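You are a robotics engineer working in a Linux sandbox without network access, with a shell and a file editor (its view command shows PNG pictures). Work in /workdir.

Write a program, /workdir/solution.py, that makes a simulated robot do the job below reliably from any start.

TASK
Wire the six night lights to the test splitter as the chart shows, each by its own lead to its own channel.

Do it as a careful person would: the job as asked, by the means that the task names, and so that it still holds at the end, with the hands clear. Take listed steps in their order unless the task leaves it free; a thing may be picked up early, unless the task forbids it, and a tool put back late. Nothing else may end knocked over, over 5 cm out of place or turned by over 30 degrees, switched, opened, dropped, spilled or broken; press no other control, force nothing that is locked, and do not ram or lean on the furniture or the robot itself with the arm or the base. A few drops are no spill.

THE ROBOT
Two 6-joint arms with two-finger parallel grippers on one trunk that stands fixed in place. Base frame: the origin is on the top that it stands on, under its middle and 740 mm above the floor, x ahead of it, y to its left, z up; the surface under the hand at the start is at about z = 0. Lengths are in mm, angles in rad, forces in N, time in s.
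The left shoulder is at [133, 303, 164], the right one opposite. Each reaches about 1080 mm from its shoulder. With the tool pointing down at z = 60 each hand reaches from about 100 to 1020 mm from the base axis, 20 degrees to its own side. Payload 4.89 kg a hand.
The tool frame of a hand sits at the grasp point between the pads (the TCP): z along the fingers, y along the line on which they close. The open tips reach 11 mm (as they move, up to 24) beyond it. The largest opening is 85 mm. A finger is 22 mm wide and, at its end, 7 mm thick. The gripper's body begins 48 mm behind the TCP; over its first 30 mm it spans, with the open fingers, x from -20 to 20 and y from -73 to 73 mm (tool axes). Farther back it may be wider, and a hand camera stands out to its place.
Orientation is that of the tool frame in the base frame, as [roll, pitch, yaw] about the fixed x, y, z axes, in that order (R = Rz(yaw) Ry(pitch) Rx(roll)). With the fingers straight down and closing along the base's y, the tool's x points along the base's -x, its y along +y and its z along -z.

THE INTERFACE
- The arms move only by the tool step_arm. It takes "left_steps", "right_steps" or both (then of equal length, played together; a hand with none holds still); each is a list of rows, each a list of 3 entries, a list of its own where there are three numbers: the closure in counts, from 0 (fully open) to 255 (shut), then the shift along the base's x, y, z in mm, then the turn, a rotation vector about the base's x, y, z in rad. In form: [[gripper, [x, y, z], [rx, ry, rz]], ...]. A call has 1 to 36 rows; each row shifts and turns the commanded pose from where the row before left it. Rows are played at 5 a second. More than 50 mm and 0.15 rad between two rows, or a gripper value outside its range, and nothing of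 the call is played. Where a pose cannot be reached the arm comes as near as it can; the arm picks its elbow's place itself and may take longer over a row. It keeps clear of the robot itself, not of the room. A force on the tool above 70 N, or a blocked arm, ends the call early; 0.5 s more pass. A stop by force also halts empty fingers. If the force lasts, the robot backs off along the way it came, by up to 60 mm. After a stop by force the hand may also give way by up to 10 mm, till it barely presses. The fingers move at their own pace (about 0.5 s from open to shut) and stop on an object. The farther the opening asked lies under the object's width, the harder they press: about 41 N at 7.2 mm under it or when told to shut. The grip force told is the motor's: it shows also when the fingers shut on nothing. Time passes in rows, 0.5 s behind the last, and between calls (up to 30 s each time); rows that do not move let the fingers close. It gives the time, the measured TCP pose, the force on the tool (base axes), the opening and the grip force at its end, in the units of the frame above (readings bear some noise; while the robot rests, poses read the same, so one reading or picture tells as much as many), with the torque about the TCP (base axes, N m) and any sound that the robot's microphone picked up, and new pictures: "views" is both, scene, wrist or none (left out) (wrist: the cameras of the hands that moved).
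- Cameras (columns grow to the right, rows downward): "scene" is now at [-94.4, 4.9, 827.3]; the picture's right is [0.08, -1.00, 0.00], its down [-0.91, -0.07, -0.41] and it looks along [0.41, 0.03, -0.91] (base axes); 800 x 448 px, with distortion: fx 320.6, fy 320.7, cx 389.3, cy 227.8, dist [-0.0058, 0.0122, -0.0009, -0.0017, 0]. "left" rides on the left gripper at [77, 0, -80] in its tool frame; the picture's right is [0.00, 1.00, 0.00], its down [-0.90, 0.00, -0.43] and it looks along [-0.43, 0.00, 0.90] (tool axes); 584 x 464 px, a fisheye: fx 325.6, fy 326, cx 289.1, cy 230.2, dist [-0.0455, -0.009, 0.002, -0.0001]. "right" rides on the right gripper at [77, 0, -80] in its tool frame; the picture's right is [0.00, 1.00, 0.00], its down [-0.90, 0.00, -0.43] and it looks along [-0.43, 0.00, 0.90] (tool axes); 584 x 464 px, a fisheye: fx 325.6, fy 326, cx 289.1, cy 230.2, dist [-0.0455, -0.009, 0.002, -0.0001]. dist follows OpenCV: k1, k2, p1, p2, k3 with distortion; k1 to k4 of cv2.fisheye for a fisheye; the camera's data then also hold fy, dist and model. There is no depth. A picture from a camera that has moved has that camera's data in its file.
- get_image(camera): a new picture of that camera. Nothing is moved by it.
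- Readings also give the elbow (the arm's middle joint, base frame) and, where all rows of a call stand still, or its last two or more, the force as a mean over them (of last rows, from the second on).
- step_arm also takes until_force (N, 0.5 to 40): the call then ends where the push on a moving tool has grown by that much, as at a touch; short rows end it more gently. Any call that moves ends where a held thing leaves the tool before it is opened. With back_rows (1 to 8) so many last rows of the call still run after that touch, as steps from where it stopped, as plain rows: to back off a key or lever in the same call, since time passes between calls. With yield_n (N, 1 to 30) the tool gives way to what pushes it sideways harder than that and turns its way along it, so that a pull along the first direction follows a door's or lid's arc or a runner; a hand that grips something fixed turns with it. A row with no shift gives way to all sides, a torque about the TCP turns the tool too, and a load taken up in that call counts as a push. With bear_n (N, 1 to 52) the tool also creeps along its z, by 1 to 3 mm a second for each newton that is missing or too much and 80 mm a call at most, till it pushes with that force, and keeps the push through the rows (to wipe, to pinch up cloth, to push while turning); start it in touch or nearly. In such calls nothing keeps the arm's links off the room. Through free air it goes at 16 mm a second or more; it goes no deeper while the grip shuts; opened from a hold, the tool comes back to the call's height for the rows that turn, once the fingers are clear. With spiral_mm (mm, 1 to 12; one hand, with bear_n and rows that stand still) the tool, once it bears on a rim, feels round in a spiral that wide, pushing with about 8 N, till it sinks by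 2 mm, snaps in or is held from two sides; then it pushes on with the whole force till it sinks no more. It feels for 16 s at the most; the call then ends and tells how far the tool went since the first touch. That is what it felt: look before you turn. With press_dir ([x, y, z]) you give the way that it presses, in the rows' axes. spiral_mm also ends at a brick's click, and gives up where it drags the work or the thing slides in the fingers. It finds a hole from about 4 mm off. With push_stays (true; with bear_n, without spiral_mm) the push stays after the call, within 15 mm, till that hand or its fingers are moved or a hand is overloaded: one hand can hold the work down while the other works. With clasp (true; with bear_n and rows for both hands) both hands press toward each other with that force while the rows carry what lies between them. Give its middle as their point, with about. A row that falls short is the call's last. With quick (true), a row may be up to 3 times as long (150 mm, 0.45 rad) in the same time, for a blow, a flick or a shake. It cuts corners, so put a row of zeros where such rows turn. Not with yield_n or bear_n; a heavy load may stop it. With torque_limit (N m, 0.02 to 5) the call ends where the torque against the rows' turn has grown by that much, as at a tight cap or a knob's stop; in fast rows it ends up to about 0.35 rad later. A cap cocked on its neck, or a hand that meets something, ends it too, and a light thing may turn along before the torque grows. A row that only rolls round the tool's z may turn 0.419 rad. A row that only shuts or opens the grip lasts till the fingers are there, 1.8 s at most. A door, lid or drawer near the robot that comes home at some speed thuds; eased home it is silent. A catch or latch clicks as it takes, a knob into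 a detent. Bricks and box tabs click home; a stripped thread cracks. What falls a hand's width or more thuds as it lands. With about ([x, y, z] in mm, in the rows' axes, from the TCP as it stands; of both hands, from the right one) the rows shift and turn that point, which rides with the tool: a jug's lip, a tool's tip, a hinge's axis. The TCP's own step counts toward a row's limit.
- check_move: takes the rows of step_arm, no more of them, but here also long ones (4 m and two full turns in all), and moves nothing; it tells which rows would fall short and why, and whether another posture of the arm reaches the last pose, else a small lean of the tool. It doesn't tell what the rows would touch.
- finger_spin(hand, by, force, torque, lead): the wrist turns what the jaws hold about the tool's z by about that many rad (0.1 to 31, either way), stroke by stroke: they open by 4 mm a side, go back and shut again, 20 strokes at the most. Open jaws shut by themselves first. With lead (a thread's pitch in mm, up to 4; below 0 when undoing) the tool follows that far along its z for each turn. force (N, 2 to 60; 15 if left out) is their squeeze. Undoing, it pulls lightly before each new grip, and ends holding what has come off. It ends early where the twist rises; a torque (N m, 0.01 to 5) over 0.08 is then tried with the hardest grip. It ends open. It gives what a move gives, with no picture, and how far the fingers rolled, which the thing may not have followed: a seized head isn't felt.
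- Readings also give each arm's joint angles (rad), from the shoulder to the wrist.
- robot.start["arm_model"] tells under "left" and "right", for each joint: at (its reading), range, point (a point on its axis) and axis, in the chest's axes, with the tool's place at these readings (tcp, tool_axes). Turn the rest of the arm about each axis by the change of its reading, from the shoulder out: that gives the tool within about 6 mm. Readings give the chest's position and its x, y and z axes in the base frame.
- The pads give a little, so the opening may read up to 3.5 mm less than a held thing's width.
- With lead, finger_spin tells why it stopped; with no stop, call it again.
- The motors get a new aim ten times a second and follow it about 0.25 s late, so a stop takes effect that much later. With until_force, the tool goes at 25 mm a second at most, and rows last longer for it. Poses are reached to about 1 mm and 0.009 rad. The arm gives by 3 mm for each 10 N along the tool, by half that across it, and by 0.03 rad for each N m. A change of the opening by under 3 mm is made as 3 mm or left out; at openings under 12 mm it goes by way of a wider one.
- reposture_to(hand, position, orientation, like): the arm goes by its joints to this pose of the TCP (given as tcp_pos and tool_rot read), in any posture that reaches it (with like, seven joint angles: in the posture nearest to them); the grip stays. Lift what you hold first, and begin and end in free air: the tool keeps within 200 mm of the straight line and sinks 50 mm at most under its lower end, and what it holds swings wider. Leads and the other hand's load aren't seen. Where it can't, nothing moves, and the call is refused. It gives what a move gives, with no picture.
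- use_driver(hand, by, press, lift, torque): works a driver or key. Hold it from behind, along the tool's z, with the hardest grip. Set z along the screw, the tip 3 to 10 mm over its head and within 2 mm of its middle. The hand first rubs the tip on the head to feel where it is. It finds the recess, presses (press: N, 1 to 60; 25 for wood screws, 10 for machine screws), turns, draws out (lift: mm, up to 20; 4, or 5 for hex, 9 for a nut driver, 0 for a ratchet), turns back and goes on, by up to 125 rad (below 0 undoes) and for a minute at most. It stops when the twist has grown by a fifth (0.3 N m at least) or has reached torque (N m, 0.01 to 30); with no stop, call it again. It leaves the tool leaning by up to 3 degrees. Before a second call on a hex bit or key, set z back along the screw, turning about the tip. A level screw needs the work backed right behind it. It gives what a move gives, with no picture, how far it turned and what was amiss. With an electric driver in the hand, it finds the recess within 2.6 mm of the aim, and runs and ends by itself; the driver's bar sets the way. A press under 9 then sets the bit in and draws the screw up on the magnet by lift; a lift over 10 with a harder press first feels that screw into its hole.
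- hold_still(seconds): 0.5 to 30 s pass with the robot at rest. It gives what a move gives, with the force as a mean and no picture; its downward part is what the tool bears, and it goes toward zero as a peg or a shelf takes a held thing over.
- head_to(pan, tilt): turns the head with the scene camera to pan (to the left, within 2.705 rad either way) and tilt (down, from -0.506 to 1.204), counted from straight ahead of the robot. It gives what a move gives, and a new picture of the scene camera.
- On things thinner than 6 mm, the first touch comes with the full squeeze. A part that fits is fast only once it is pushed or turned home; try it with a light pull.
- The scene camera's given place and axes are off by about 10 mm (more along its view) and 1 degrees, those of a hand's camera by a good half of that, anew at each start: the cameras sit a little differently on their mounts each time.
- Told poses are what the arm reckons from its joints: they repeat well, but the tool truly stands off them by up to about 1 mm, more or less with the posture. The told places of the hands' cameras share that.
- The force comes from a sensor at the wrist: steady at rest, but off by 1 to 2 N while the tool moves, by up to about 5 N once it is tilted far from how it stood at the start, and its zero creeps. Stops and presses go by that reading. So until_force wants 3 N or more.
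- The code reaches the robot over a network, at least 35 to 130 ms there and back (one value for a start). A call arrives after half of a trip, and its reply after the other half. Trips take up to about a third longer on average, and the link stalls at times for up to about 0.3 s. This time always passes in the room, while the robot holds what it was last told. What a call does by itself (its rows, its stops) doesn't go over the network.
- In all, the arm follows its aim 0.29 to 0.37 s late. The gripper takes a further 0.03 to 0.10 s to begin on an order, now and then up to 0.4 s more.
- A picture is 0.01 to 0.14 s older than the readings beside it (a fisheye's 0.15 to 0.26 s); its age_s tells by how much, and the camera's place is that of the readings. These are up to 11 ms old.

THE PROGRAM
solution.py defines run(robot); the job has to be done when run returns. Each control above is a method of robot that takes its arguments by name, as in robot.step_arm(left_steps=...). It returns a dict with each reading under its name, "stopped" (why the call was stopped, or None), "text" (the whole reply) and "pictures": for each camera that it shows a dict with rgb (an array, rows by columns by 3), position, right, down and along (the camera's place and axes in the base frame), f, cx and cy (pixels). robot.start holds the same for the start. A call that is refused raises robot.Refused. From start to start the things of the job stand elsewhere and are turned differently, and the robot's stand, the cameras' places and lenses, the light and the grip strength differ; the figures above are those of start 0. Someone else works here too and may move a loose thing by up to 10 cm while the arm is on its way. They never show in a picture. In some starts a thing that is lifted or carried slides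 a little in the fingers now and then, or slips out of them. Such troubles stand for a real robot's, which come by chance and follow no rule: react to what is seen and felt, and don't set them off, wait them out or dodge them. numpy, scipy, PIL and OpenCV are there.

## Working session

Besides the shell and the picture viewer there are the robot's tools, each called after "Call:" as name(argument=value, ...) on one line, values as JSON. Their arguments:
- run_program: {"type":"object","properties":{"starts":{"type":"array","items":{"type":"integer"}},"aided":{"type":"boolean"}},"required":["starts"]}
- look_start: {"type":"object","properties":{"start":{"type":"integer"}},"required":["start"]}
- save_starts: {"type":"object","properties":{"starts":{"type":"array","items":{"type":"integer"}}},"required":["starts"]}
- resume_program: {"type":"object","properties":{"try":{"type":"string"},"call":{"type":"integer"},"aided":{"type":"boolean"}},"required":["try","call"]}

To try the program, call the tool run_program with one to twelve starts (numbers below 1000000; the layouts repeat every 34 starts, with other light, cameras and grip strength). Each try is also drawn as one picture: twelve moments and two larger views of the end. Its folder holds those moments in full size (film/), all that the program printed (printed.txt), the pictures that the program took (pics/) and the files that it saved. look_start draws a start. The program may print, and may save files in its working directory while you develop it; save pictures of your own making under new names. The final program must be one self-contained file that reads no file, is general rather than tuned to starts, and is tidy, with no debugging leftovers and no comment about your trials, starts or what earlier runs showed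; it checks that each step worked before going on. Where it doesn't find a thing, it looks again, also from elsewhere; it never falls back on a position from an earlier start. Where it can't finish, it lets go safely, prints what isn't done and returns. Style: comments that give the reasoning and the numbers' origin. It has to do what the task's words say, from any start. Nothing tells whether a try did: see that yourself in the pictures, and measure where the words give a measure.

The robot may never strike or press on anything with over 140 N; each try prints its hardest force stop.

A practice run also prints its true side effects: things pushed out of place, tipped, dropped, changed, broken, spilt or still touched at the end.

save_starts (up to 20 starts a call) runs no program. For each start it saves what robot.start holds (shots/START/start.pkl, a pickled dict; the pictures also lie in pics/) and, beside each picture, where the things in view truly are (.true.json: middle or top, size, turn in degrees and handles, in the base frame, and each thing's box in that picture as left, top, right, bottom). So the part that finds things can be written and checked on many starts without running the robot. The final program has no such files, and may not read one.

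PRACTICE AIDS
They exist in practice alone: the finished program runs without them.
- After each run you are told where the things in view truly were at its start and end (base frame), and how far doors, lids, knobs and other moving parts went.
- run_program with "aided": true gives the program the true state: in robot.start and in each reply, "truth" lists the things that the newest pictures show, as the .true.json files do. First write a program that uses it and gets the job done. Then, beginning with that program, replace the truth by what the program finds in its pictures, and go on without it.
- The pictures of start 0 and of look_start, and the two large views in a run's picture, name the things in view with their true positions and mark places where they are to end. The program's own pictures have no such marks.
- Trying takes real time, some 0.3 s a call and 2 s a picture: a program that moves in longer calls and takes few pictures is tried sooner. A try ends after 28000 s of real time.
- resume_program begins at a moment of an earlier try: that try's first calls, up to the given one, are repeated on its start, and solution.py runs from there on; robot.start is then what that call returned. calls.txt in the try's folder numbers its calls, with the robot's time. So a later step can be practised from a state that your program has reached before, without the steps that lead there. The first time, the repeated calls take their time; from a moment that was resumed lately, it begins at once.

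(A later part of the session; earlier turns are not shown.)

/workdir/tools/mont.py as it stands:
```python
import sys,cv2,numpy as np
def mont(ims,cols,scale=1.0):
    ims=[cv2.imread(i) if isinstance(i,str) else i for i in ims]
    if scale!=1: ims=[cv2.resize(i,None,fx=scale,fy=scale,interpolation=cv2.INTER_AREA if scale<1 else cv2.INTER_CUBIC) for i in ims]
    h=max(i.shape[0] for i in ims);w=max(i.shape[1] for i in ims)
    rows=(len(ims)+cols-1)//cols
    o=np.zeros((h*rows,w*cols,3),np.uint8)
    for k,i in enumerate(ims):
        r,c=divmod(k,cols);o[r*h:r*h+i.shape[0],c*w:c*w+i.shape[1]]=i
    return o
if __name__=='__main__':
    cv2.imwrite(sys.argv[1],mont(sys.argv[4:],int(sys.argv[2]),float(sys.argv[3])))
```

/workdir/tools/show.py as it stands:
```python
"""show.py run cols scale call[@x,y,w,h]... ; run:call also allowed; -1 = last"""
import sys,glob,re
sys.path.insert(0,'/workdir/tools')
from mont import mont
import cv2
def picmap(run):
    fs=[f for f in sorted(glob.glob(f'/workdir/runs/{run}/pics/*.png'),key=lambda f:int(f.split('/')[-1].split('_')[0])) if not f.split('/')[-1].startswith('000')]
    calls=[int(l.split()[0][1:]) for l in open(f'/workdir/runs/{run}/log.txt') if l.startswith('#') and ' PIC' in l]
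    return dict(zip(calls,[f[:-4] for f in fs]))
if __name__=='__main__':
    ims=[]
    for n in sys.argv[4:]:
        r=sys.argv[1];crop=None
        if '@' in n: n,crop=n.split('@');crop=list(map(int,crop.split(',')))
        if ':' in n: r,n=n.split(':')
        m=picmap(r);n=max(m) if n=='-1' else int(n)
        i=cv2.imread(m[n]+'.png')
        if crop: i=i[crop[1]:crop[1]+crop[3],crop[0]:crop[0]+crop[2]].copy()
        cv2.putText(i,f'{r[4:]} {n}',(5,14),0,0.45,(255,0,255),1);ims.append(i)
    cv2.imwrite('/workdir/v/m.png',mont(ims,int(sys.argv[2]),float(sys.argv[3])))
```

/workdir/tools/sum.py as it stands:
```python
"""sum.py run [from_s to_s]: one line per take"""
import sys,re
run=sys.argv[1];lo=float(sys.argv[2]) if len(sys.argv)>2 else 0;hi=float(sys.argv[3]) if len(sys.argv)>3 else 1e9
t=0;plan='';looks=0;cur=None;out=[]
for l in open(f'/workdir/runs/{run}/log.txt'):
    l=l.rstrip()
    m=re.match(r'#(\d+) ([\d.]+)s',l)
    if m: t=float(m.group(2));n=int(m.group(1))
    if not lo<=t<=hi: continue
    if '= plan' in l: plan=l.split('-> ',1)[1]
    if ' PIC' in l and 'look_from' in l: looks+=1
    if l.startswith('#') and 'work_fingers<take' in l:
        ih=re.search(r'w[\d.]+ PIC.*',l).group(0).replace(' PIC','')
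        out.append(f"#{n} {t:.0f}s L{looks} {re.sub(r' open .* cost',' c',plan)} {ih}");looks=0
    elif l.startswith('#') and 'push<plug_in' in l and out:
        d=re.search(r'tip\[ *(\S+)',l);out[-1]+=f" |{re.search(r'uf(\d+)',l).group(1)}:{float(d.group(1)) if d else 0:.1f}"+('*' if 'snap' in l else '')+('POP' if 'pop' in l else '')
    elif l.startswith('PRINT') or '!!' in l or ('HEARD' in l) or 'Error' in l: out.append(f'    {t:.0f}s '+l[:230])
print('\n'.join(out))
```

```bash
cd /workdir && sed -n '/^#138 /,/^#156 /p' runs/014_start23/log.txt | cut -c1-200; python3 tools/show.py 014_start23 3 0.85 141 145 148 196 199 252
```

```text
Traceback (most recent call last):
  File "/workdir/tools/show.py", line 17, in <module>
    i=cv2.imread(m[n]+'.png')
                 ~^^^
KeyError: 141
```

```bash
cd /workdir && sed -n '/^#140 /,/^#156 /p' runs/014_start23/log.txt | cut -c1-200; grep -E "^#(19[0-9]|20[0-2]|25[0-4]) .*PIC" runs/014_start23/log.txt | cut -c1-100
```

```text
#140 258.7s move<look_from<scan<close_in l [324.7 172.3 109.8] F[-0.4  0.4 -0.1] w85.2 PIC
   = find_plugs  -> [<green round [327. 171.] -34 s0.86>]
   = plan  -> <left green round ->11 at [325.1 172.5  25.5] yaw -34 tilt 0 open 20.0 shift -2.5 cost 0.0>
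#143 260.7s move<take l [325.6 172.5  51.3] F[-0.2  0.  -0.1] w20.4
#144 262.7s feel<take l [325.  172.1  26. ] F[-0.5 -0.1  0.4] w20.4 uf6
#145 264.0s work_fingers<take l [324.9 172.1  26. ] F[-0.6 -0.4  0.4] w12.1 PIC
#146 265.1s move l [325.1 172.5  89.9] F[-0.3  0.  -1. ] w11.6
#147 266.9s move<plug_in l [415.2  92.2  80.1] F[-0.4  0.5  0.1] w11.6 tip[-12.24   0.46  26.97] rot[-0.2  0.2  1.4]
#148 269.3s feel<plug_in l [415.5  91.2  53.3] F[-0.4  0.   0.2] w11.6 uf8 tip[-11.85  -0.31   0.3 ] rot[ 0.4 -0.1  1.4] PIC
   = find_socket 11 None 0.52
#149 270.6s feel<plug_in l [421.   90.9  53.1] F[-4.8  0.6 -0.4] w11.6 uf6 tip[-6.38 -0.78  0.05] rot[-0.  -0.   1.4]
#150 272.5s feel<push<plug_in l [424.8  91.1  53.6] F[-0.9  0.1  0.1] w11.6 uf12 STOP tip[-2.91 -0.64  0.15] rot[-0.   0.9  1.3]
#151 274.4s feel<push<plug_in l [425.8  90.9  53.5] F[-1.1  0.  -0.7] w11.6 uf19 STOP tip[-2.07 -0.77 -0.14] rot[0.3 1.4 1.2]
#152 275.4s move<plug_in l [419.4  91.2  53.4] F[-0.9 -0.1 -0.5] w11.6 tip[-8.26 -0.71  0.  ] rot[-0.4  0.8  1.2]
#153 276.5s feel<plug_in l [421.4  90.8  53.2] F[-4.3 -0.7  0.1] w11.6 uf6 tip[-6.05 -0.83  0.07] rot[-0.1  0.2  1.6]
#154 278.4s feel<push<plug_in l [424.4  90.9  53.1] F[ 0.  -0.2 -0.6] w11.6 uf12 STOP tip[-3.19 -0.69 -0.2 ] rot[0.1 0.6 1.5]
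#155 280.3s feel<push<plug_in l [425.7  91.   53.5] F[ 0.1  0.3 -1.2] w11.6 uf19 STOP tip[-1.97 -0.66  0.1 ] rot[0.  0.8 1.4]
#156 281.2s move<plug_in l [418.9  90.9  53.2] F[-0.3  0.4 -0.2] w11.6 tip[-8.63 -0.78 -0.03] rot[-0.   0.4  1.4]
#191 329.7s move<look_from<scan<close_in l [325.7 171.2 110.6] F[-0.6  0.1  0.2] w85.2 PIC
#196 335.1s work_fingers<take l [327.2 171.6  25.2] F[-0.1  0.   0.2] w11.6 PIC
#199 340.1s feel<plug_in l [416.2  91.4  53.1] F[-0.4  0.4  0.3] w11.6 uf8 tip[-11.68  -0.22   0.98]
#252 414.1s feel<plug_in l [415.6  91.8  52.5] F[-0.6  0.   0.1] w11.6 uf8 tip[-12.18   0.08   0.11]
```

```bash
cd /workdir && python3 tools/show.py 014_start23 3 1.6 140@140,100,310,300 145@140,100,310,300 148@140,100,310,300 191@140,100,310,300 196@140,100,310,300 199@140,100,310,300
```

```text
(no output)
```

View /workdir/v/m.png

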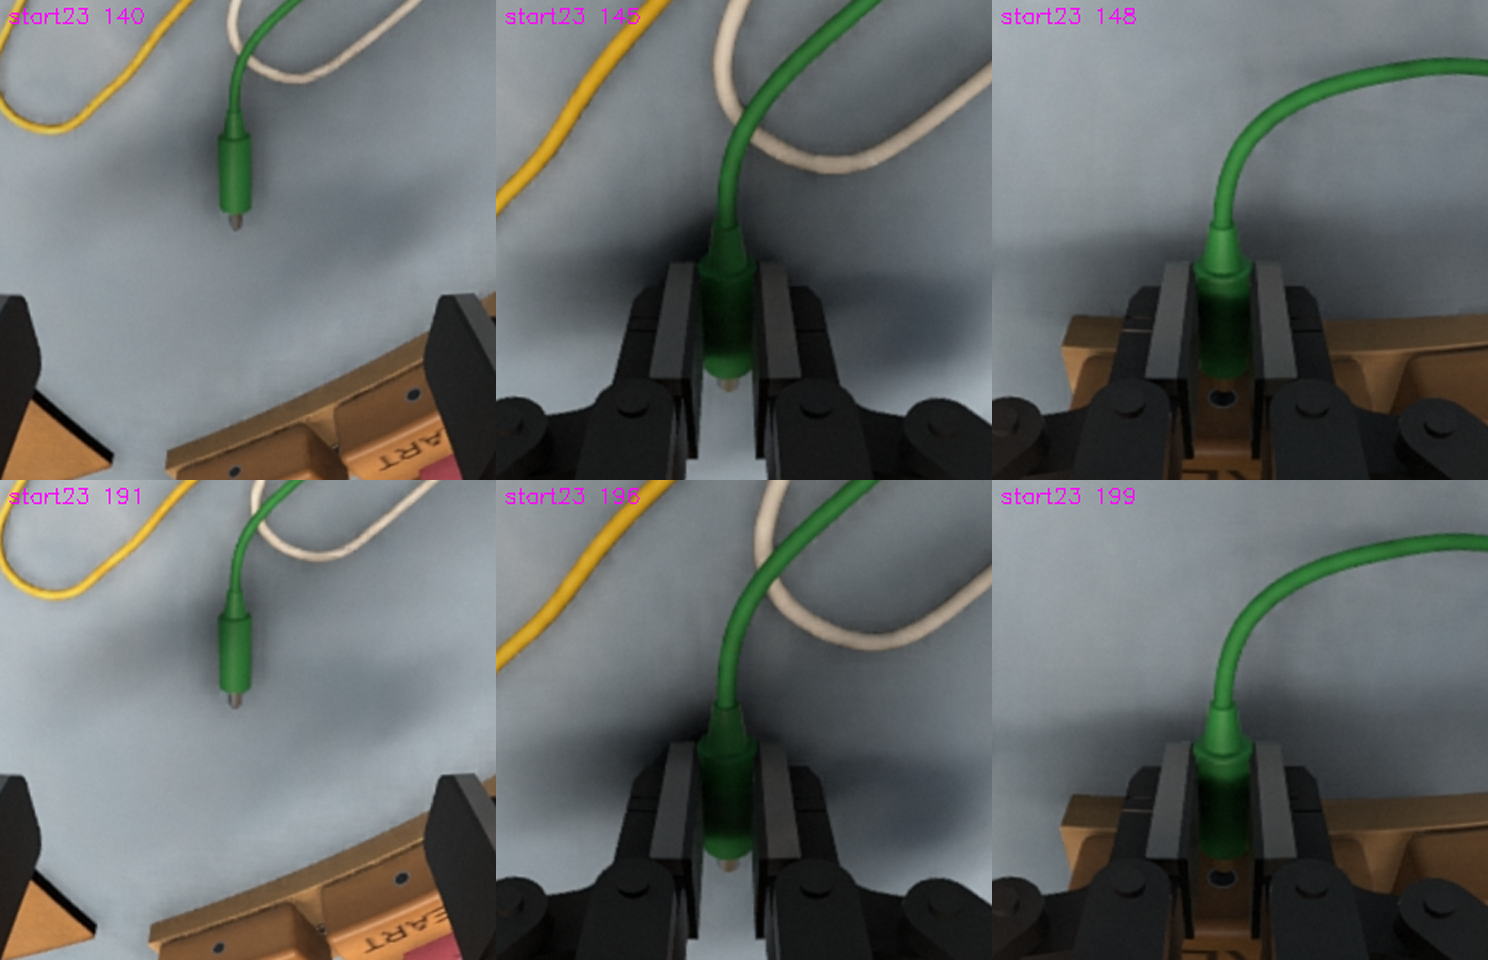

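```bash
cd /workdir && for r in runs/013* runs/014*; do echo "$r $(grep -E 'fit_rail|find_rail' $r/log.txt | tr -d '\n' | sed 's/  */ /g' | cut -c1-150)"; grep find_socket $r/log.txt | awk '{$1="";$2="";printf "%s;",$0}' | sed 's/  */ /g; s/\[ /[/g' | cut -c1-330; echo; done
```

```text
runs/013_start0  = find_rail -> Rail(390.00,96.00,0.00000) = fit_rail -> Rail(393.51,80.08,0.00128)
 1 [-0.17 -0.21] 0.85; 3 [0.24 -0.09] 0.84; 6 [0.22 -0.12] 0.85; 0 [0.55 -0.16] 0.83; 11 [-0.56 -0.14] 0.84; 8 [-0.38 0.14] 0.83; 5 [-0.34 -0.19] 0.86; 10 [-1.33 1.24] 0.79; 4 [-0.78 1.05] 0.82; 9 [-0.82 1.21] 0.83; 2 [0.14 -0.08] 0.87; 7 [0.35 -0.05] 0.82;

runs/013_start11  = find_rail -> Rail(433.62,279.60,0.01745) = fit_rail -> Rail(443.68,279.26,-0.00416)
 5 [1.11 0.17] 0.8; 4 [1.02 -0.04] 0.84; 9 [0.86 0.19] 0.82; 0 [0.76 0.23] 0.79; 10 [1.55 0.2 ] 0.82; 1 [-1.23 0.46] 0.81; 8 [-2.17 0.15] 0.74; 3 [-0.66 0.53] 0.88; 11 [1.14 0.43] 0.84; 1 [-0.82 0.19] 0.86; 6 [-3.03 0.14] 0.7; 2 [-1.04 0.37] 0.64; 7 [-2.68 0.09] 0.71;

runs/013_start13  = find_rail -> Rail(387.42,396.25,-0.01745) = fit_rail -> Rail(392.31,380.13,-0.00218)
 0 [1.6 -0.05] 0.86; 8 [1.55 -0. ] 0.8; 3 [1.78 -0.1 ] 0.82; 11 [2.52 0.44] 0.85; 4 [1.65 0.13] 0.87; 9 [1.78 0.36] 0.83; 1 None 0.36; 1 [1.49 -0.06] 0.87; 6 [1.12 -0.2 ] 0.78;

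runs/013_start16  = find_rail -> Rail(417.00,78.00,0.00000) = fit_rail -> Rail(394.41,80.34,-0.00001)
 1 [-0.31 -0.19] 0.89; 3 [-0.53 -0.17] 0.81; 1 [0.04 0.05] 0.86; 6 [-0.51 -0.61] 0.85; 0 [-0.4 -0.02] 0.79; 11 [-0.36 -0.27] 0.84; 0 [-0.2 -0.32] 0.8; 8 [-0.2 -0.12] 0.82; 4 [-0.55 -0.31] 0.86; 9 [-0.53 -0.32] 0.84; 5 [-0.1 -0.04] 0.88; 10 [-0.02 -0.41] 0.88; 2 [-0.29 -0.1 ] 0.78; 7 [-0.2 -0.37] 0.84;

runs/013_start2  = find_rail -> Rail(396.00,330.00,0.00000) = fit_rail -> Rail(443.00,331.62,-0.00236)
 3 [0.44 -0.72] 0.89; 1 [0.26 -0.96] 0.8; 6 [-0.47 -0.42] 0.69; 0 [0.43 -0.78] 0.86; 3 [0.53 -0.79] 0.89; 3 [0.24 -0.57] 0.86; 3 [0.3 -0.67] 0.88; 3 [0.25 -0.8 ] 0.85; 11 [1.51 -0.29] 0.72; 5 [0.45 -0.72] 0.86; 10 [0.67 -1.01] 0.84; 8 None 0.55; 4 [0.24 -0.8 ] 0.76; 9 [-0.06 -0.78] 0.84; 2 [0.23 -0.64] 0.83;

runs/013_start25 

runs/013_start26  = find_rail -> Rail(388.92,89.79,0.01745) = fit_rail -> Rail(393.66,79.77,-0.00198)
 3 [0.55 0.13] 0.86; 4 [0.3 0.11] 0.85; 9 [-0.21 -0.05] 0.79; 11 [0.82 0.09] 0.81; 0 [0.21 0.17] 0.84; 0 [0.19 0.16] 0.85; 8 [-0.09 -0. ] 0.8; 1 [0.14 0.05] 0.84; 6 [-0.7 -0.11] 0.76; 5 [0.2 0.03] 0.87; 10 [0.49 0.35] 0.82; 2 [0.31 0.21] 0.82; 7 [-0.15 0.52] 0.74;

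runs/013_start30  = find_rail -> Rail(453.00,111.00,0.00000) = fit_rail -> Rail(443.37,129.71,-0.00237)
 1 [-1.24 0.22] 0.83; 3 [-1.61 0.08] 0.79; 1 [-1.11 0.4 ] 0.86; 1 [-1.98 0.47] 0.81; 1 [-1.31 0.32] 0.85; 1 [-1.28 0.19] 0.87; 1 [-1.55 0.29] 0.85; 1 [-1.7 0.22] 0.83; 1 [-1.59 0.39] 0.82; 6 [-3.17 0.12] 0.8; 0 [-1.2 0.27] 0.81; 8 [-2.55 0.29] 0.79; 11 [-0.42 0.58] 0.82;

runs/013_start5  = find_rail -> Rail(439.33,334.45,0.03491) = fit_rail -> Rail(444.55,329.60,-0.00201)
 6 [-1.37 0.28] 0.8; 3 [-0.53 0.27] 0.91; 6 [-1.94 -0.06] 0.75; 6 [-1.54 0.09] 0.79; 1 [-0.98 0.38] 0.85; 0 [-0.42 0.23] 0.82; 0 [-0.72 0.23] 0.82; 3 [-0.65 0.51] 0.88; 11 [-0.25 0.05] 0.77; 0 [-0.34 0.32] 0.88; 8 [-0.86 -0.27] 0.75; 10 [-0.26 -0.09] 0.74; 4 [-0.35 0.35] 0.88; 5 [-0.63 0.21] 0.88;

runs/013_start7  = find_rail -> Rail(438.00,327.00,0.00000) = fit_rail -> Rail(443.99,330.06,-0.00121)
 3 [0.37 -0.92] 0.86; 6 [-0.01 -0.78] 0.86; 1 [-0.27 0.03] 0.81; 0 [-0.6 0.05] 0.9; 8 [0.48 -0.75] 0.87; 11 [1.13 -1.07] 0.85; 4 [0.78 -0.87] 0.89; 9 [0.55 -0.86] 0.87; 10 [-0.68 -0.41] 0.65; 5 [0.2 -0.31] 0.81; 2 [0.91 -0.94] 0.82; 7 [0.21 -0.86] 0.88;

runs/014_start1  = find_rail -> Rail(456.00,423.00,0.00000) = fit_rail -> Rail(443.89,430.62,0.00002)
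 1 [-0.17 -0.58] 0.87; 3 [-0.31 -0.29] 0.87; 6 [-0.51 -0.35] 0.85; 0 [-0.09 -0.62] 0.88; 11 [-0.18 -0.29] 0.84; 0 [-0.06 -0.04] 0.86; 8 [-0.42 -0.28] 0.82; 4 [0.65 -0.37] 0.83; 9 [0.18 -0.38] 0.8; 10 [-0.15 -0.45] 0.82; 5 [0.21 -0.51] 0.78; 2 [-0.47 -0.42] 0.87; 7 [0.04 -0.79] 0.83;

runs/014_start12  = find_rail -> Rail(422.00,314.63,-0.01745) = fit_rail -> Rail(443.20,329.88,-0.00059)
 5 [0.74 -0.39] 0.8; 0 [1.93 0.42] 0.87; 6 [1.3 0.48] 0.82; 3 [2.33 0.13] 0.86;

runs/014_start13  = find_rail -> Rail(390.42,396.20,-0.01745) = fit_rail -> Rail(392.26,380.35,-0.00228)
 0 [1.65 -0.66] 0.85; 8 [1.63 -0.52] 0.81; 1 [1.43 -0.67] 0.87; 3 [1.7 -0.65] 0.82; 1 [1.66 -0.34] 0.82; 6 [1.23 -0.49] 0.75; 6 [1.06 -0.47] 0.81; 2 [1.58 -0.37] 0.87; 7 [1.72 -0.87] 0.79; 11 [2.03 0.2 ] 0.85; 4 [1.45 -0.45] 0.92; 9 [1.74 -0.1 ] 0.82; 10 [0.99 -0.48] 0.8;

runs/014_start14  = find_rail -> Rail(385.08,90.24,-0.01745) = fit_rail -> Rail(394.85,79.73,0.00080)
 3 [0.79 0.31] 0.73; 6 [-0.06 0.45] 0.86; 6 [0.07 0.35] 0.86; 1 [-0.22 0.31] 0.82; 8 [-0.1 0.42] 0.84; 1 [-0.02 0.36] 0.9; 11 [-0.68 0.35] 0.85; 8 [-0.4 0.78] 0.78; 0 [0.01 0.42] 0.85; 2 [-0.25 0.42] 0.81; 7 [0.07 0.38] 0.78; 4 [-0.21 0.39] 0.85; 9 [-0.45 0.22] 0.82; 5 [-0.36 0.34] 0.86; 10 [-0.65 0.14] 0.83;

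runs/014_start17  = find_rail -> Rail(423.00,432.00,0.00000) = fit_rail -> Rail(443.79,430.19,-0.00295)
 1 [0.05 -0.12] 0.88; 3 [0.38 -0.16] 0.88; 6 [-1.61 0.02] 0.82; 0 [0.28 -0.21] 0.78; 11 [1. -0.4] 0.82; 8 [-0.56 -0.14] 0.8; 4 [0.34 -0.1 ] 0.82; 9 [0.82 -0.12] 0.84; 10 [0.52 0.08] 0.87; 5 [0.39 -0.04] 0.86; 2 [-0.06 0.04] 0.82; 7 [-0.71 0.16] 0.79;

runs/014_start23  = find_rail -> Rail(409.10,434.88,-0.01745) = fit_rail -> Rail(444.27,430.19,0.02381)
 3 [0.06 0.02] 0.9; 1 [1.5 0.12] 0.9; 6 [6.97 0.6 ] 0.69; 0 [2.22 0.32] 0.85; 8 [3.97 0.46] 0.89; 3 [0.11 0.28] 0.87; 11 None 0.52; 11 None 0.49; 11 None 0.43; 2 [0.68 0.1 ] 0.86; 7 [6.17 0.44] 0.88; 4 [-1.19 -0.35] 0.84; 9 [-3.8 -0.06] 0.78; 4 [-1.29 -0.07] 0.92;

runs/014_start25  = find_rail -> Rail(393.00,432.00,0.00000) = fit_rail -> Rail(444.20,430.20,0.00056)
 3 [-0.46 0.17] 0.84; 1 [0.12 0.22] 0.86; 6 [0.34 0.24] 0.63; 0 [-0.21 -0.04] 0.8; 0 [-0.29 0.12] 0.83; 0 [-0.1 0.02] 0.85; 11 [-0.45 1.33] 0.69; 0 [-0.44 0.08] 0.85; 8 None 0.57; 5 [0.63 0.13] 0.79; 10 [0.43 0.35] 0.9; 10 [-0.66 0.85] 0.74; 10 [-0.62 0.75] 0.82; 5 [-0.42 0.38] 0.9; 5 [-0.9 0.09] 0.85; 4 [0.62 0.14] 0.76; 9 [0.6

runs/014_start3  = find_rail -> Rail(432.00,120.00,0.00000) = fit_rail -> Rail(445.67,131.36,-0.00314)
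 6 [-2.61 -1.2 ] 0.79; 11 [-0.42 -0.81] 0.84; 6 [-3.01 -0.87] 0.78; 6 [-2.61 -1.15] 0.81; 1 [-0.86 -0.77] 0.79;

runs/014_start30  = find_rail -> Rail(453.00,111.00,0.00000) = fit_rail -> Rail(443.01,129.89,-0.00118)
 1 [-0.66 0.08] 0.84; 3 [-1.18 0.23] 0.79; 1 [-1.22 0.15] 0.79; 6 [-1.42 -0.34] 0.8; 0 [-1.21 -0.04] 0.83; 3 [-0.85 0.13] 0.8; 11 [-0.33 0.01] 0.84; 0 [-1.07 0.12] 0.85; 8 [-1.01 0.3 ] 0.83; 2 [-1.21 -0.02] 0.75; 7 None 0.56; 4 [0.58 -0.04] 0.86; 9 [0.54 -0.59] 0.61; 5 [0.11 0.07] 0.84; 10 [0.92 -0.29] 0.63; 3 [-0.68 0.26] 0.66;

runs/014_start32  = find_rail -> Rail(456.00,429.00,0.00000) = fit_rail -> Rail(444.65,430.34,0.00090)
 1 [-0.46 -0.99] 0.84; 3 [-1.24 -1.08] 0.8; 6 [-0.67 -1.07] 0.85; 0 [-0.7 -1.05] 0.8; 11 [-1.29 -1.06] 0.86; 0 [-0.69 -1.08] 0.82; 0 [-1.02 -0.92] 0.84; 8 [-0.58 -0.9 ] 0.88; 5 None 0.26; 10 [-1.08 -0.32] 0.83; 4 [-0.69 -0.72] 0.81; 9 [-0.58 -0.4 ] 0.84; 2 [-1.08 -0.89] 0.77; 7 [-0.7 -1.39] 0.83;

runs/014_start4  = find_rail -> Rail(381.00,480.00,0.00000) = fit_rail -> Rail(394.97,480.57,0.00079)
 6 [-1.4 -0.62] 0.78; 3 [-1.52 -0.65] 0.82; 6 [-1.95 -0.6 ] 0.78; 1 [-1.02 -0.58] 0.85; 0 [-1.07 -0.88] 0.87; 3 [-1.38 -0.84] 0.85; 8 [-1.22 -0.11] 0.62; 3 [-1.03 -0.73] 0.85; 3 [-1.18 -0.77] 0.86; 3 [-1.19 -0.75] 0.81; 11 [-1.57 -0.46] 0.7; 4 [-0.33 -0.39] 0.84; 9 [-0.62 -0.29] 0.79; 10 [-0.83 -0.43] 0.8; 10 [-0.61 -0.3 ] 0.82;

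runs/014_start9  = find_rail -> Rail(437.47,341.37,-0.01745) = fit_rail -> Rail(444.74,329.79,-0.00280)
 1 [-2.15 0.01] 0.84; 11 [-0.36 0.73] 0.83; 6 [-3.48 -0.41] 0.75; 8 [-2.75 -0.28] 0.76; 0 [-2.2 0.06] 0.84; 3 [-2.43 -0.04] 0.89; 4 [-2.27 0.31] 0.9; 9 [-1.38 0.32] 0.77; 10 [-1.2 0.41] 0.8; 10 [-1.36 0.42] 0.8; 10 [-1.03 0.52] 0.76; 10 [-1.14 0.29] 0.79; 10 [-0.93 0.37] 0.84; 10 [-0.77 0.33] 0.81; 10 [-1.53 0.09] 0.78; 10 [-0.9
```

```bash
cd /workdir && head -12 runs/014_start23/log.txt | cut -c1-200; cat src/c_mount.py src/b_rail.py; python3 tools/show.py 014_start23 2 1.2 $(grep -m1 " PIC" runs/014_start23/log.txt | cut -d' ' -f1 | tr -d '#') $(grep " PIC" runs/014_start23/log.txt | sed -n 2p | cut -d' ' -f1 | tr -d '#')
```

```text
#1 5.6s move<park<get_bearings l [-284.8  708.8  379.7] F[ 0.   0.2 -0.1] w85.2
#2 10.1s move<park<get_bearings r [ 449.3 -644.9  380.3] F[-0.3 -0.2 -0.3] w85.2
#3 11.3s get_bearings<_devstep r [ 449.4 -644.9  380.3] F[-0.1 -0.3 -0.4] w85.2 PIC
   = find_rail  -> Rail(409.10,434.88,-0.01745)
   = read_chart  -> {'blue': (0, 8), 'black': (1, 6), 'red': (2, 7), 'green': (3, 11), 'yellow': (4, 9), 'white': (5, 10)}
#5 18.9s move<look_from<get_bearings r [339.4 436.3 114.4] F[-0.3 -0.7 -0.4] w85.2 PIC
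   = find_mount  -> [[-2.91 -0.15 -1.85  0.    0.   -0.01] 0.78]
   = fit_rail  -> Rail(444.27,430.19,0.02381)
#7 22.9s move<look_from<scan<survey r [348.9 228.3 280.6] F[ 0.   0.5 -1. ] w85.2 PIC
   = find_mount  -> [[-1.56 -1.1  -0.83 -0.   -0.    0.01] 0.82]
   = find_plugs  -> [<blue flat [356. 212.] 91 s0.83 err[-0.5,-0.4,-1] z6> <blue round [396. 213.] 91 s0.83 err[-0.7,-0.4,-1] z6>]
   = find_plugs  -> [<black flat [369. 527.] 100 s0.75 err[-1.0,1.0,-2] z6> <black round [408. 535.] 101 s0.81 err[-0.7,0.9,-1] z6>]
# The four edges of an open finger's pad that the hand camera sees against the room (tool frame).
PAD_EDGES = np.array([[[11.0, 48.95, 2.0], [11.0, 48.95, 7.0]], [[9.5, 48.2, 10.2], [9.5, 44.0, 10.15]],
                      [[6.5, 42.65, 11.85], [-6.5, 42.65, 11.85]], [[-10.7, 42.45, 6.0], [-10.7, 42.4, -23.0]]])
PAD_MIDDLE = np.array([0.0, 46.0, -5.0])
MOUNT_SPREAD = np.array([3.3, 3.3, 6.6, 0.007, 0.007, 0.007])   # of a hand camera about its told place


def outline_steps(grey, pixels, normals, reach):
    """How far along each normal the picture brightens fastest, and how fast."""
    steps = np.arange(-reach, reach + 0.01, 0.25)
    profile = sample(grey, pixels[:, None] + steps[:, None] * normals[:, None])
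    slope = ndimage.gaussian_filter1d(profile, 3.0, axis=1, order=1, mode="nearest")
    peak = np.maximum(slope - 0.6 * slope.max(1, keepdims=True), 0) + 1e-9
    return peak @ steps / peak.sum(1), slope.max(1)


def find_mount(pictures, point, axes):
    """The hand camera's true seat, from where it sees its own open fingers.

    The fingers stay put in all of an arm's pictures, so each pixel's brightest value gives
    them a light ground.  point and axes are the tool's pose in the last picture.
    """
    grey = np.max([np.asarray(picture["rgb"], np.float32).mean(-1) for picture in pictures], axis=0)
    edges = [np.linspace(*edge, int(norm(edge[1] - edge[0])) + 4) for edge in PAD_EDGES]
    local = np.concatenate([np.stack([line, line + (line[1] - line[0]) / 10, 0 * line + PAD_MIDDLE], 1)
                            for line in edges])
    outline = point + axes.apply(np.concatenate([local, local * [1, -1, 1]]).reshape(-1, 3)).reshape(-1, 3, 3)

    def seen(mount):
        pixels, ahead, middle = np.moveaxis(View(pictures[-1], mount).project(outline), 1, 0)
        normals = (ahead - pixels)[:, ::-1] * [1, -1] / norm(ahead - pixels)[:, None]
        return pixels, normals * np.sign(np.sum(normals * (pixels - middle), 1))[:, None]

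    soft = np.sqrt(cv2.GaussianBlur(grey, (0, 0), 1.2))
    shifts = np.mgrid[-50:51:1.5, -50:51:1.5].reshape(2, -1).T
    guesses = []
    for along in np.arange(-21.0, 21.1, 1.5):
        pixels, normals = seen(np.array([0, 0, along, 0, 0, 0]))
        moved = pixels + shifts[:, None]
        contrast = np.minimum(sample(soft, moved + 2 * normals) - sample(soft, moved - 2 * normals), 3).mean(1)
        guesses.append((contrast.max(), along, pixels + shifts[contrast.argmax()], normals))
    _, along, pixels, normals = max(guesses, key=lambda guess: guess[0])
    mount = np.array([0, 0, along, 0, 0, 0])
    for reach in (5.0, 3.0, 2.5):
        steps, strength = outline_steps(grey, pixels, normals, reach)
        found, weights = pixels + steps[:, None] * normals, np.clip(strength / 2, 0, 1)

        def misses(trial):
            return weights * np.sum((seen(trial)[0] - found) * normals, 1)

        # Neighbouring edge points err together, so each counts as good to only half a pixel.
        mount = least_squares(lambda trial: np.concatenate([np.arctan(2 * misses(trial)), trial / MOUNT_SPREAD]),
                              mount, x_scale=MOUNT_SPREAD).x
        pixels, normals = seen(mount)
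    return mount, np.mean((weights > 0.5) & (np.abs(misses(mount)) < 0.7))


def find_rail(view):
    """The rail in a head picture, to about 15 mm: a dark block with three wooden ones a side."""
    step = 3.0
    u, d = np.meshgrid(np.arange(-1100, 1100, step), np.arange(-350, 250, step))
    block_u, block_d = np.meshgrid(np.arange(-420, 421, step), np.arange(-57, 58, step))
    on_top = (block_d < 12) & (block_d > -30)     # tops and front faces, short of the figures
    lights = on_top & (np.abs(block_u[..., None] - LIGHT_U).min(-1) < 36)
    splitter = (block_d < 15) & (block_d > -52) & (np.abs(block_u) < 95)
    around = ((block_d > 38) | (np.abs(block_u) > 395) & on_top
              | (block_d < -48) & (np.abs(block_u) > 250))
    best = (-np.inf, None)
    for yaw in np.radians(np.arange(-20, 20.1, 1.0)):
        frame = Rail(400.0, 200.0, yaw)
        rgb = view.colours(frame.point(u, d, RAIL_TOP - 4)) + 4
        bright = rgb.sum(-1)
        warmth = np.log(rgb[..., 0] / rgb[..., 2])
        wood = np.clip((warmth - 0.35) / 0.3, 0, 1) * (rgb[..., 0] > 1.15 * rgb[..., 1])
        dark = np.clip(2.0 - 2.5 * bright / np.percentile(bright, 75), 0, 1) * (1 - wood) * (bright > 13)
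        score = sum(cv2.matchTemplate(image.astype(np.float32), weights.astype(np.float32), cv2.TM_CCORR)
                    for image, weights in ((wood, lights / lights.sum() - around / around.sum()
                                            - 0.5 * splitter / splitter.sum()),
                                           (dark, 0.5 * splitter / splitter.sum() - 0.3 * around / around.sum())))
        row, column = np.unravel_index(score.argmax(), score.shape)
        if score.max() > best[0]:
            x, y, _ = frame.point(u[0, column] - block_u[0, 0], d[row, 0] - block_d[0, 0], 0)
            best = (score.max(), Rail(x, y, yaw))
    return best[1]
```

View /workdir/v/m.png

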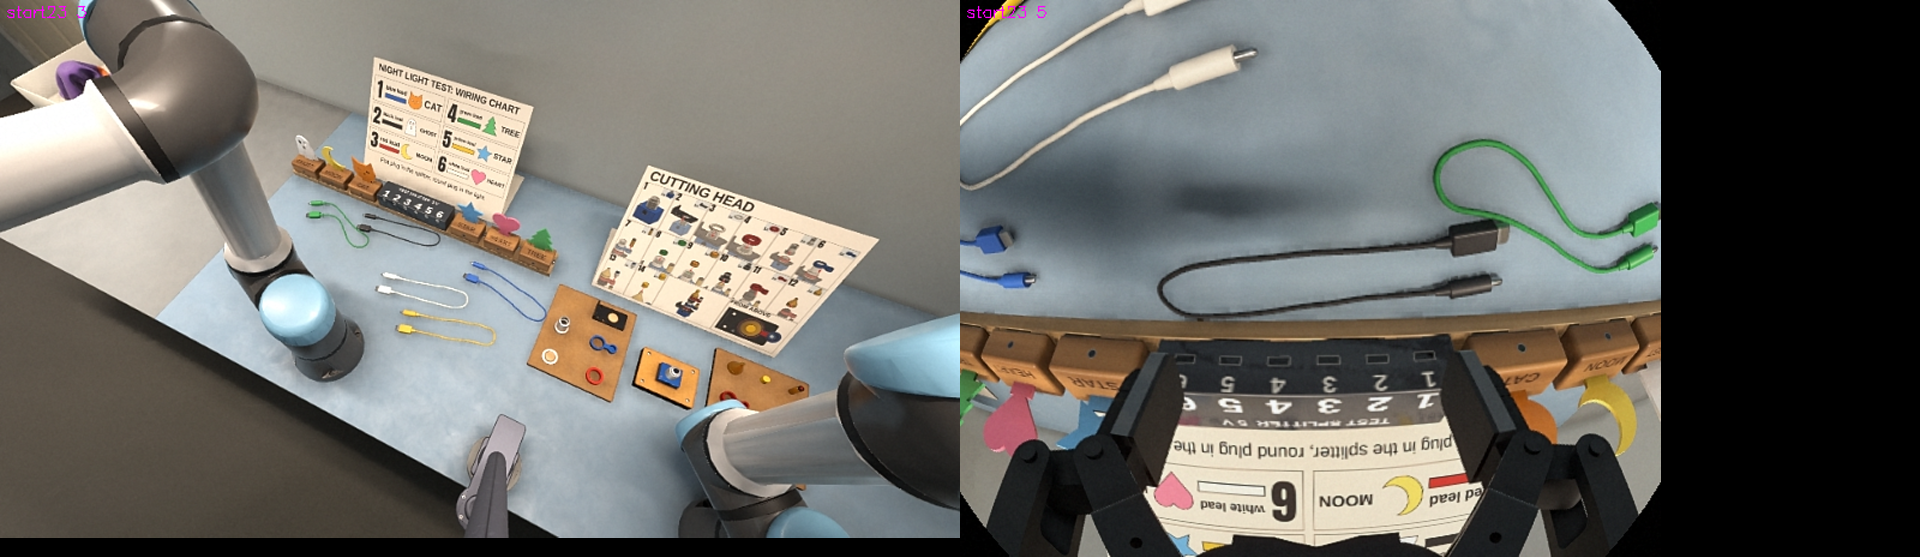

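```bash
cd /workdir && for s in 12 14 3; do echo "== $s"; python3 tools/sum.py 014_start$s | cut -c1-210; done; python3 tools/sum.py 014_start13 0 420 | cut -c1-260
```

```text
== 12
#17 44s L3 <left black flat ->1 at [355.9 367.1  25.5] yaw 58 tilt 0 c 0.4 land [297. 685.] tc3.0> w18.8 inhand[-4.3  0.6 18.5] tilt90
    44s PRINT Trying again: the fingers are 18.8 mm apart, not on the black lead.
#31 72s L2 <right white flat ->5 at [255.5 369.2  25.5] yaw 119 tilt 0 c 0.0 land [291. -19.] tc2.7> w16.8 inhand[-1.3  0.1 19.7] tilt90 |12:7.3 |12:7.4 |12:7.4 |12:7.4
    111s #50 111.0s feel<press_home<_devstep r [406.7 252.7  52. ] F[-21.   -1.8   2.4] w8.1 uf27 HEARD snap
#64 130s L3 <right black cord ->None at [301.6 317.6  22.7] yaw 25 tilt 0 c 32.2 land [137.  58.] tc18.7> w2.9
#84 172s L2 <left blue flat ->0 at [364.8 133.4  25.5] yaw 83 tilt 0 c 0.0 land [292. 679.] tc4.0> w16.8 inhand[-2.6  1.1 19.7] tilt90 |12:-0.1 |12:4.1 |12:4.1 |12:4.3
    208s #103 208.2s feel<press_home<_devstep l [407.1 407.9  51.6] F[-21.8   0.9   2.4] w8.1 uf27 HEARD snap
#117 225s L3 <left black round ->6 at [359.2 338.7  25.5] yaw 6 tilt 0 c 6.0 land [308. 329.] tc4.2> w11.6 inhand[-0.6 -0.2 18.8] tilt90 |12:4.5 |12:4.9 |12:4.8 |12:4.9
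    260s #136 259.5s feel<press_home<_devstep l [406.8 668.4  51.4] F[-23.1   1.1  -0.4] w8.1 uf27 HEARD snap
#152 284s L4 <left green flat ->3 at [337.3 581.6  25.5] yaw 93 tilt 0 c 0.0 land [235. -23.] tc4.1> w17.1 |12:2.0 |12:2.2 |12:3.1 |12:3.1
    322s #171 322.5s feel<press_home<_devstep l [407.2 314.3  51.3] F[-22.4  -0.9   3.8] w8.1 uf27 HEARD snap
#187 355s L3 <right black flat ->None at [250.1 404.6  26.9] yaw -93 tilt -12 c 11.0 land [200. -34.] tc21.2> w17.1 inhand[-3.3 -0.3 21.3] tilt90
    358s #188 358.4s move r [236.1 343.9 429.9] F[-0.6  1.  -0.4] w0.0 STOP !!stopped in row 14 (right hand): the held thing left the tool; the commanded pose is now the measured one HEARD thud
    358s PRINT Trying again: the right arm was stopped: stopped in row 14 (right hand): the held thing left the tool; the commanded pose is now the measured one.
#201 382s L2 <left blue round ->8 at [261.1 687.9  25.5] yaw 83 tilt 0 c 6.0 land [325. 118.] tc6.9> w11.9 inhand[-0.7 -0.2 19.2] tilt90
    386s #202 385.9s move l [261.4 687.4 447.5] F[-0.3 -0.4 -0.1] w0.0 STOP !!stopped in row 14 (left hand): the held thing left the tool; the commanded pose is now the measured one HEARD thud
    386s PRINT Trying again: the left arm was stopped: stopped in row 14 (left hand): the held thing left the tool; the commanded pose is now the measured one.
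    402s PRINT CAP
== 14
#18 36s L3 <right green cord ->None at [314.8 268.7  22.7] yaw 77 tilt 0 c 30.7 land [ 116. -202.] tc3.5> w6.0
    36s PRINT Trying again: the fingers are 6.0 mm apart, not on the green lead.
#35 60s L3 <right green flat ->3 at [318.6 286.5  27.1] yaw 80 tilt 24 c 2.1 land [ 103. -196.] tc4.8> w17.2 |12:2.9 |19:6.1 |27:8.1*
#56 102s L2 <right black round ->6 at [318.6 184.1  25.5] yaw 120 tilt 0 c 6.0 land [173. 140.] tc5.7> w12.1 inhand[-1.4  0.7 20.1] tilt90 |12:5.7 |19:8.7*
#79 140s L2 <right black round ->6 at [378.6 417.7  52.5] yaw 0 tilt 0 c 9.0 land [ 44. 169.] tc10.9> w12.1 inhand[-1.7  0.3 19.4] tilt89
    142s #80 141.6s move<pull_out r [358.7 417.7  52.9] F[ 0.4  1.2 -0.3] w12.1 HEARD pop |12:5.5 |19:9.8*
#100 182s L2 <right black flat ->1 at [134.3 170.9  25.5] yaw -106 tilt 0 c 0.0> w16.8 inhand[-3.  -0.4 19.1] tilt90 |12:3.9 |19:8.0*
#123 217s L3 <right blue round ->8 at [ 321.1 -139.5   25.5] yaw 89 tilt 0 c 6.0 land [55. 69.] tc4.2> w12.1 inhand[-1.4  0.1 19.3] tilt90 |12:4.3 |19:5.4 |27:9.6*
#138 249s L1 <right blue round ->8 at [ 321.1 -139.5   25.5] yaw 89 tilt 0 c 6.0 land [55. 69.] tc4.2> w17.2 inhand[-1.  -0.4 19.3] tilt90
    252s #139 251.8s move<_devstep r [340.3 126.3  52.6] F[0.5 1.3 0.4] w17.2 HEARD pop
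    254s PRINT yanked 1
#165 288s L5 <right black flat ->1 at [354.6 144.4  26.9] yaw -41 tilt 12 c 1.4> w16.8 inhand[-5.2 -0.3 21.8] tilt90 |12:0.4 |19:7.9*
#184 317s L2 <right green round ->11 at [ 116.  -165.3   25.5] yaw -119 tilt 0 c 0.4> w12.1 |12:5.5 |19:6.4 |27:9.1
    334s #192 333.8s feel<is_in_mouth<plug_in r [ 376.1 -258.1   53.1] F[-0.5  1.   1.1] w12.1 uf4 STOP HEARD snap tip[ 9.63 -0.31 -0.36] rot[-0.1  1.5 -0.2] |40:10.5
#206 354s L2 <right blue round ->8 at [378.7 231.7  52.5] yaw 0 tilt 0 c 9.0 land [-13. 165.] tc5.9> w12.1 inhand[-2.  -0.  19.1] tilt89
    356s #207 355.6s move<pull_out r [358.9 231.9  52.9] F[0.  1.  0.6] w12.1 HEARD pop |12:4.1 |19:5.7 |27:8.7*
#232 401s L3 <right blue flat ->0 at [ 27.6 149.2  26.9] yaw 176 tilt 12 c 1.0> w17.2 inhand[-3.   0.1 21.5] tilt90 |12:2.7 |19:4.9 |27:9.1*
#252 437s L2 <right red flat ->2 at [186.5 288.   25.5] yaw 109 tilt 0 c 0.0 land [ 15. 176.] tc4.4> w16.8 inhand[-1.3  0.1 22.5] tilt90 |12:1.5 |19:6.3 |27:6.3 |40:6.3
    478s #272 477.9s feel<press_home<_devstep r [356.5  95.7  51.2] F[-2.5  1.4 -1.4] w8.0 uf27 STOP HEARD snap
#300 517s L9 <right red round ->7 at [ -8.9 148.4  26.9] yaw 180 tilt 12 c 1.0> w12.1 inhand[-1.7  0.1 21.6] tilt90 |12:4.9 |19:6.1 |27:6.6
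    536s #308 536.4s feel<is_in_mouth<plug_in r [375.2 325.1  54.7] F[-0.1  0.7 -0.1] w12.1 uf4 STOP HEARD snap tip[ 9.59 -0.21  0.26] rot[-0.3  1.3 -0.2] |40:9.5
#323 558s L2 <right yellow flat ->4 at [125.9 -49.7  25.5] yaw 114 tilt 0 c 0.0 land [ 243. -238.] tc2.5> w17.2 inhand[-3.4 -0.2 19.5] tilt90 |12:5.0 |19:8.8*
#343 595s L2 <right yellow round ->9 at [ 233.3 -223.4   25.5] yaw -72 tilt 0 c 0.0> w12.1 inhand[-1.5 -0.3 19.6] tilt90 |12:6.6 |19:9.8*
#362 627s L2 <right white flat ->5 at [128.3  69.2  25.5] yaw 114 tilt 0 c 0.0 land [ 245. -229.] tc1.9> w17.2 inhand[ 1.7  0.  19.2] tilt90 |12:4.2 |19:10.2 |27:12.8*
#384 666s L2 <right white round ->10 at [ 243.9 -249.7   26.9] yaw -72 tilt 12 c 1.0> w12.1 inhand[-2.5 -0.2 21.5] tilt90 |12:9.9*
    702s PRINT All six lights are wired.
== 3
#18 46s L3 <left black round ->6 at [359.2  93.2  25.5] yaw 76 tilt 0 c 6.0 land [107. 200.] tc11.4> w12.2 inhand[-3.5  0.2 19.4] tilt90 |12:5.0 |12:5.1 |12:5.2 |12:5.2
    82s #37 82.2s feel<press_home<_devstep l [406.2 469.3  51.4] F[-2.2 -0.5  0.3] w8.0 uf27 STOP HEARD snap
#51 101s L3 <left green round ->11 at [393.1 390.9  25.5] yaw 103 tilt 0 c 6.0 land [157.  22.] tc6.1> w12.2 |12:4.8 |12:5.0 |12:5.1 |12:5.1
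    139s #70 138.9s feel<press_home<_devstep l [ 406.3 -207.4   52.5] F[-4.2 -0.3  1.2] w8.0 uf27 STOP HEARD snap
#82 156s L3 <left black round ->6 at [430.7 469.4  52.5] yaw -0 tilt 0 c 9.0 land [295. 238.] tc15.2> w12.2 inhand[ 0.2 -0.1 19. ] tilt90
    158s #83 157.6s move<pull_out l [411.4 469.6  52.5] F[-0.5  0.1  0. ] w12.2 HEARD pop |12:7.8 |12:7.9 |12:7.9 |12:8.1
    193s #102 193.0s feel<press_home<_devstep l [406.1 468.6  51.5] F[-1.8 -2.7 -0.8] w8.0 uf27 STOP HEARD snap
#114 209s L3 <left black round ->6 at [430.7 469.4  52.5] yaw -0 tilt 0 c 9.0 land [157. 180.] tc15.7> w12.2 inhand[-0.6 -0.  19.3] tilt90
    210s #115 210.5s move<pull_out l [410.6 469.7  52.2] F[-0.7  0.3 -0.2] w12.2 HEARD pop |12:7.0 |12:7.2 |12:7.3 |12:7.2
    247s #134 246.6s feel<press_home<_devstep l [406.2 468.8  51.3] F[-5.6 -0.6  2.2] w8.0 uf27 STOP HEARD snap
#150 280s L3 <right black flat ->1 at [147.  214.1  25.5] yaw -130 tilt 0 c 0.0> w16.7 inhand[-5.   0.4 19.2] tilt90 |12:-0.7 |12:1.1 |12:2.3
    310s #167 309.8s feel<press_home<_devstep r [406.6 177.9  52.4] F[-2.3 -1.   1. ] w8.0 uf27 STOP HEARD snap
#197 340s L7 <right blue cord ->None at [373.6 -95.4  22.7] yaw 111 tilt 0 c 30.8 land [181.  43.] tc4.1> w6.8
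    340s PRINT Trying again: the fingers are 6.8 mm apart, not on the blue lead.
#226 373s L6 <right blue cord ->None at [ 383.5 -122.5   24.3] yaw 102 tilt -24 c 33.8 land [191.  43.] tc4.0> w1.9
    401s PRINT CAP
#20 46s L5 <right black round ->None at [346.3 439.9  26.9] yaw 83 tilt 12 c 17.0 land [ 27. 239.] tc9.6> w11.9 inhand[-4.1 -0.4 21.6] tilt90
#48 104s L5 <left blue flat ->0 at [333.2 241.2  25.5] yaw 95 tilt 0 c 0.0 land [242. 690.] tc3.0> w16.9 inhand[-4.1 -0.2 20.5] tilt90 |12:2.2 |19:3.7 |27:7.8*
#69 143s L2 <left blue round ->8 at [204.5 695.9  25.5] yaw 80 tilt 0 c 0.0> w11.5 inhand[-1.9  0.5 19.3] tilt90 |12:4.3 |19:5.4 |27:9.5*
#124 216s L4 <right black flat ->None at [ 25.6 259.7  25.5] yaw 104 tilt 0 c 10.0 land [ 31. 239.] tc18.4> w17.3 inhand[-4.2 -0.  19.6] tilt90
#144 259s L2 <left black flat ->1 at [253.7  67.   25.5] yaw 35 tilt 0 c 0.0 land [247. 735.] tc2.0> w17.3 inhand[-1.5 -1.1 19. ] tilt84 |12:1.5 |19:6.0 |27:9.9*
#165 298s L2 <left green flat ->3 at [278.5 624.1  25.5] yaw 84 tilt 0 c 0.0 land [103.  76.] tc6.1> w16.9 |12:2.4 |19:3.9 |27:7.9*
#184 337s L2 <left black flat ->1 at [376.4 426.9  52.5] yaw -0 tilt 0 c 9.0 land [241. 699.] tc6.9> w17.3 inhand[-2.8  0.7 21.5] tilt87
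    339s #185 338.6s move<pull_out l [357.  426.6  55.2] F[0.  0.2 0. ] w17.3 HEARD pop |12:1.4 |19:4.7 |27:7.1*
#207 376s L2 <left black round ->6 at [236.9 639.8  25.5] yaw 67 tilt 0 c 0.0> w11.5 inhand[-1.2  0.4 17.9] tilt100 |12:1.3 |19:1.3 |12:1.2 |19:1.2 |12:1.1 |19:1.1 |12:1.4 |19:1.4
```

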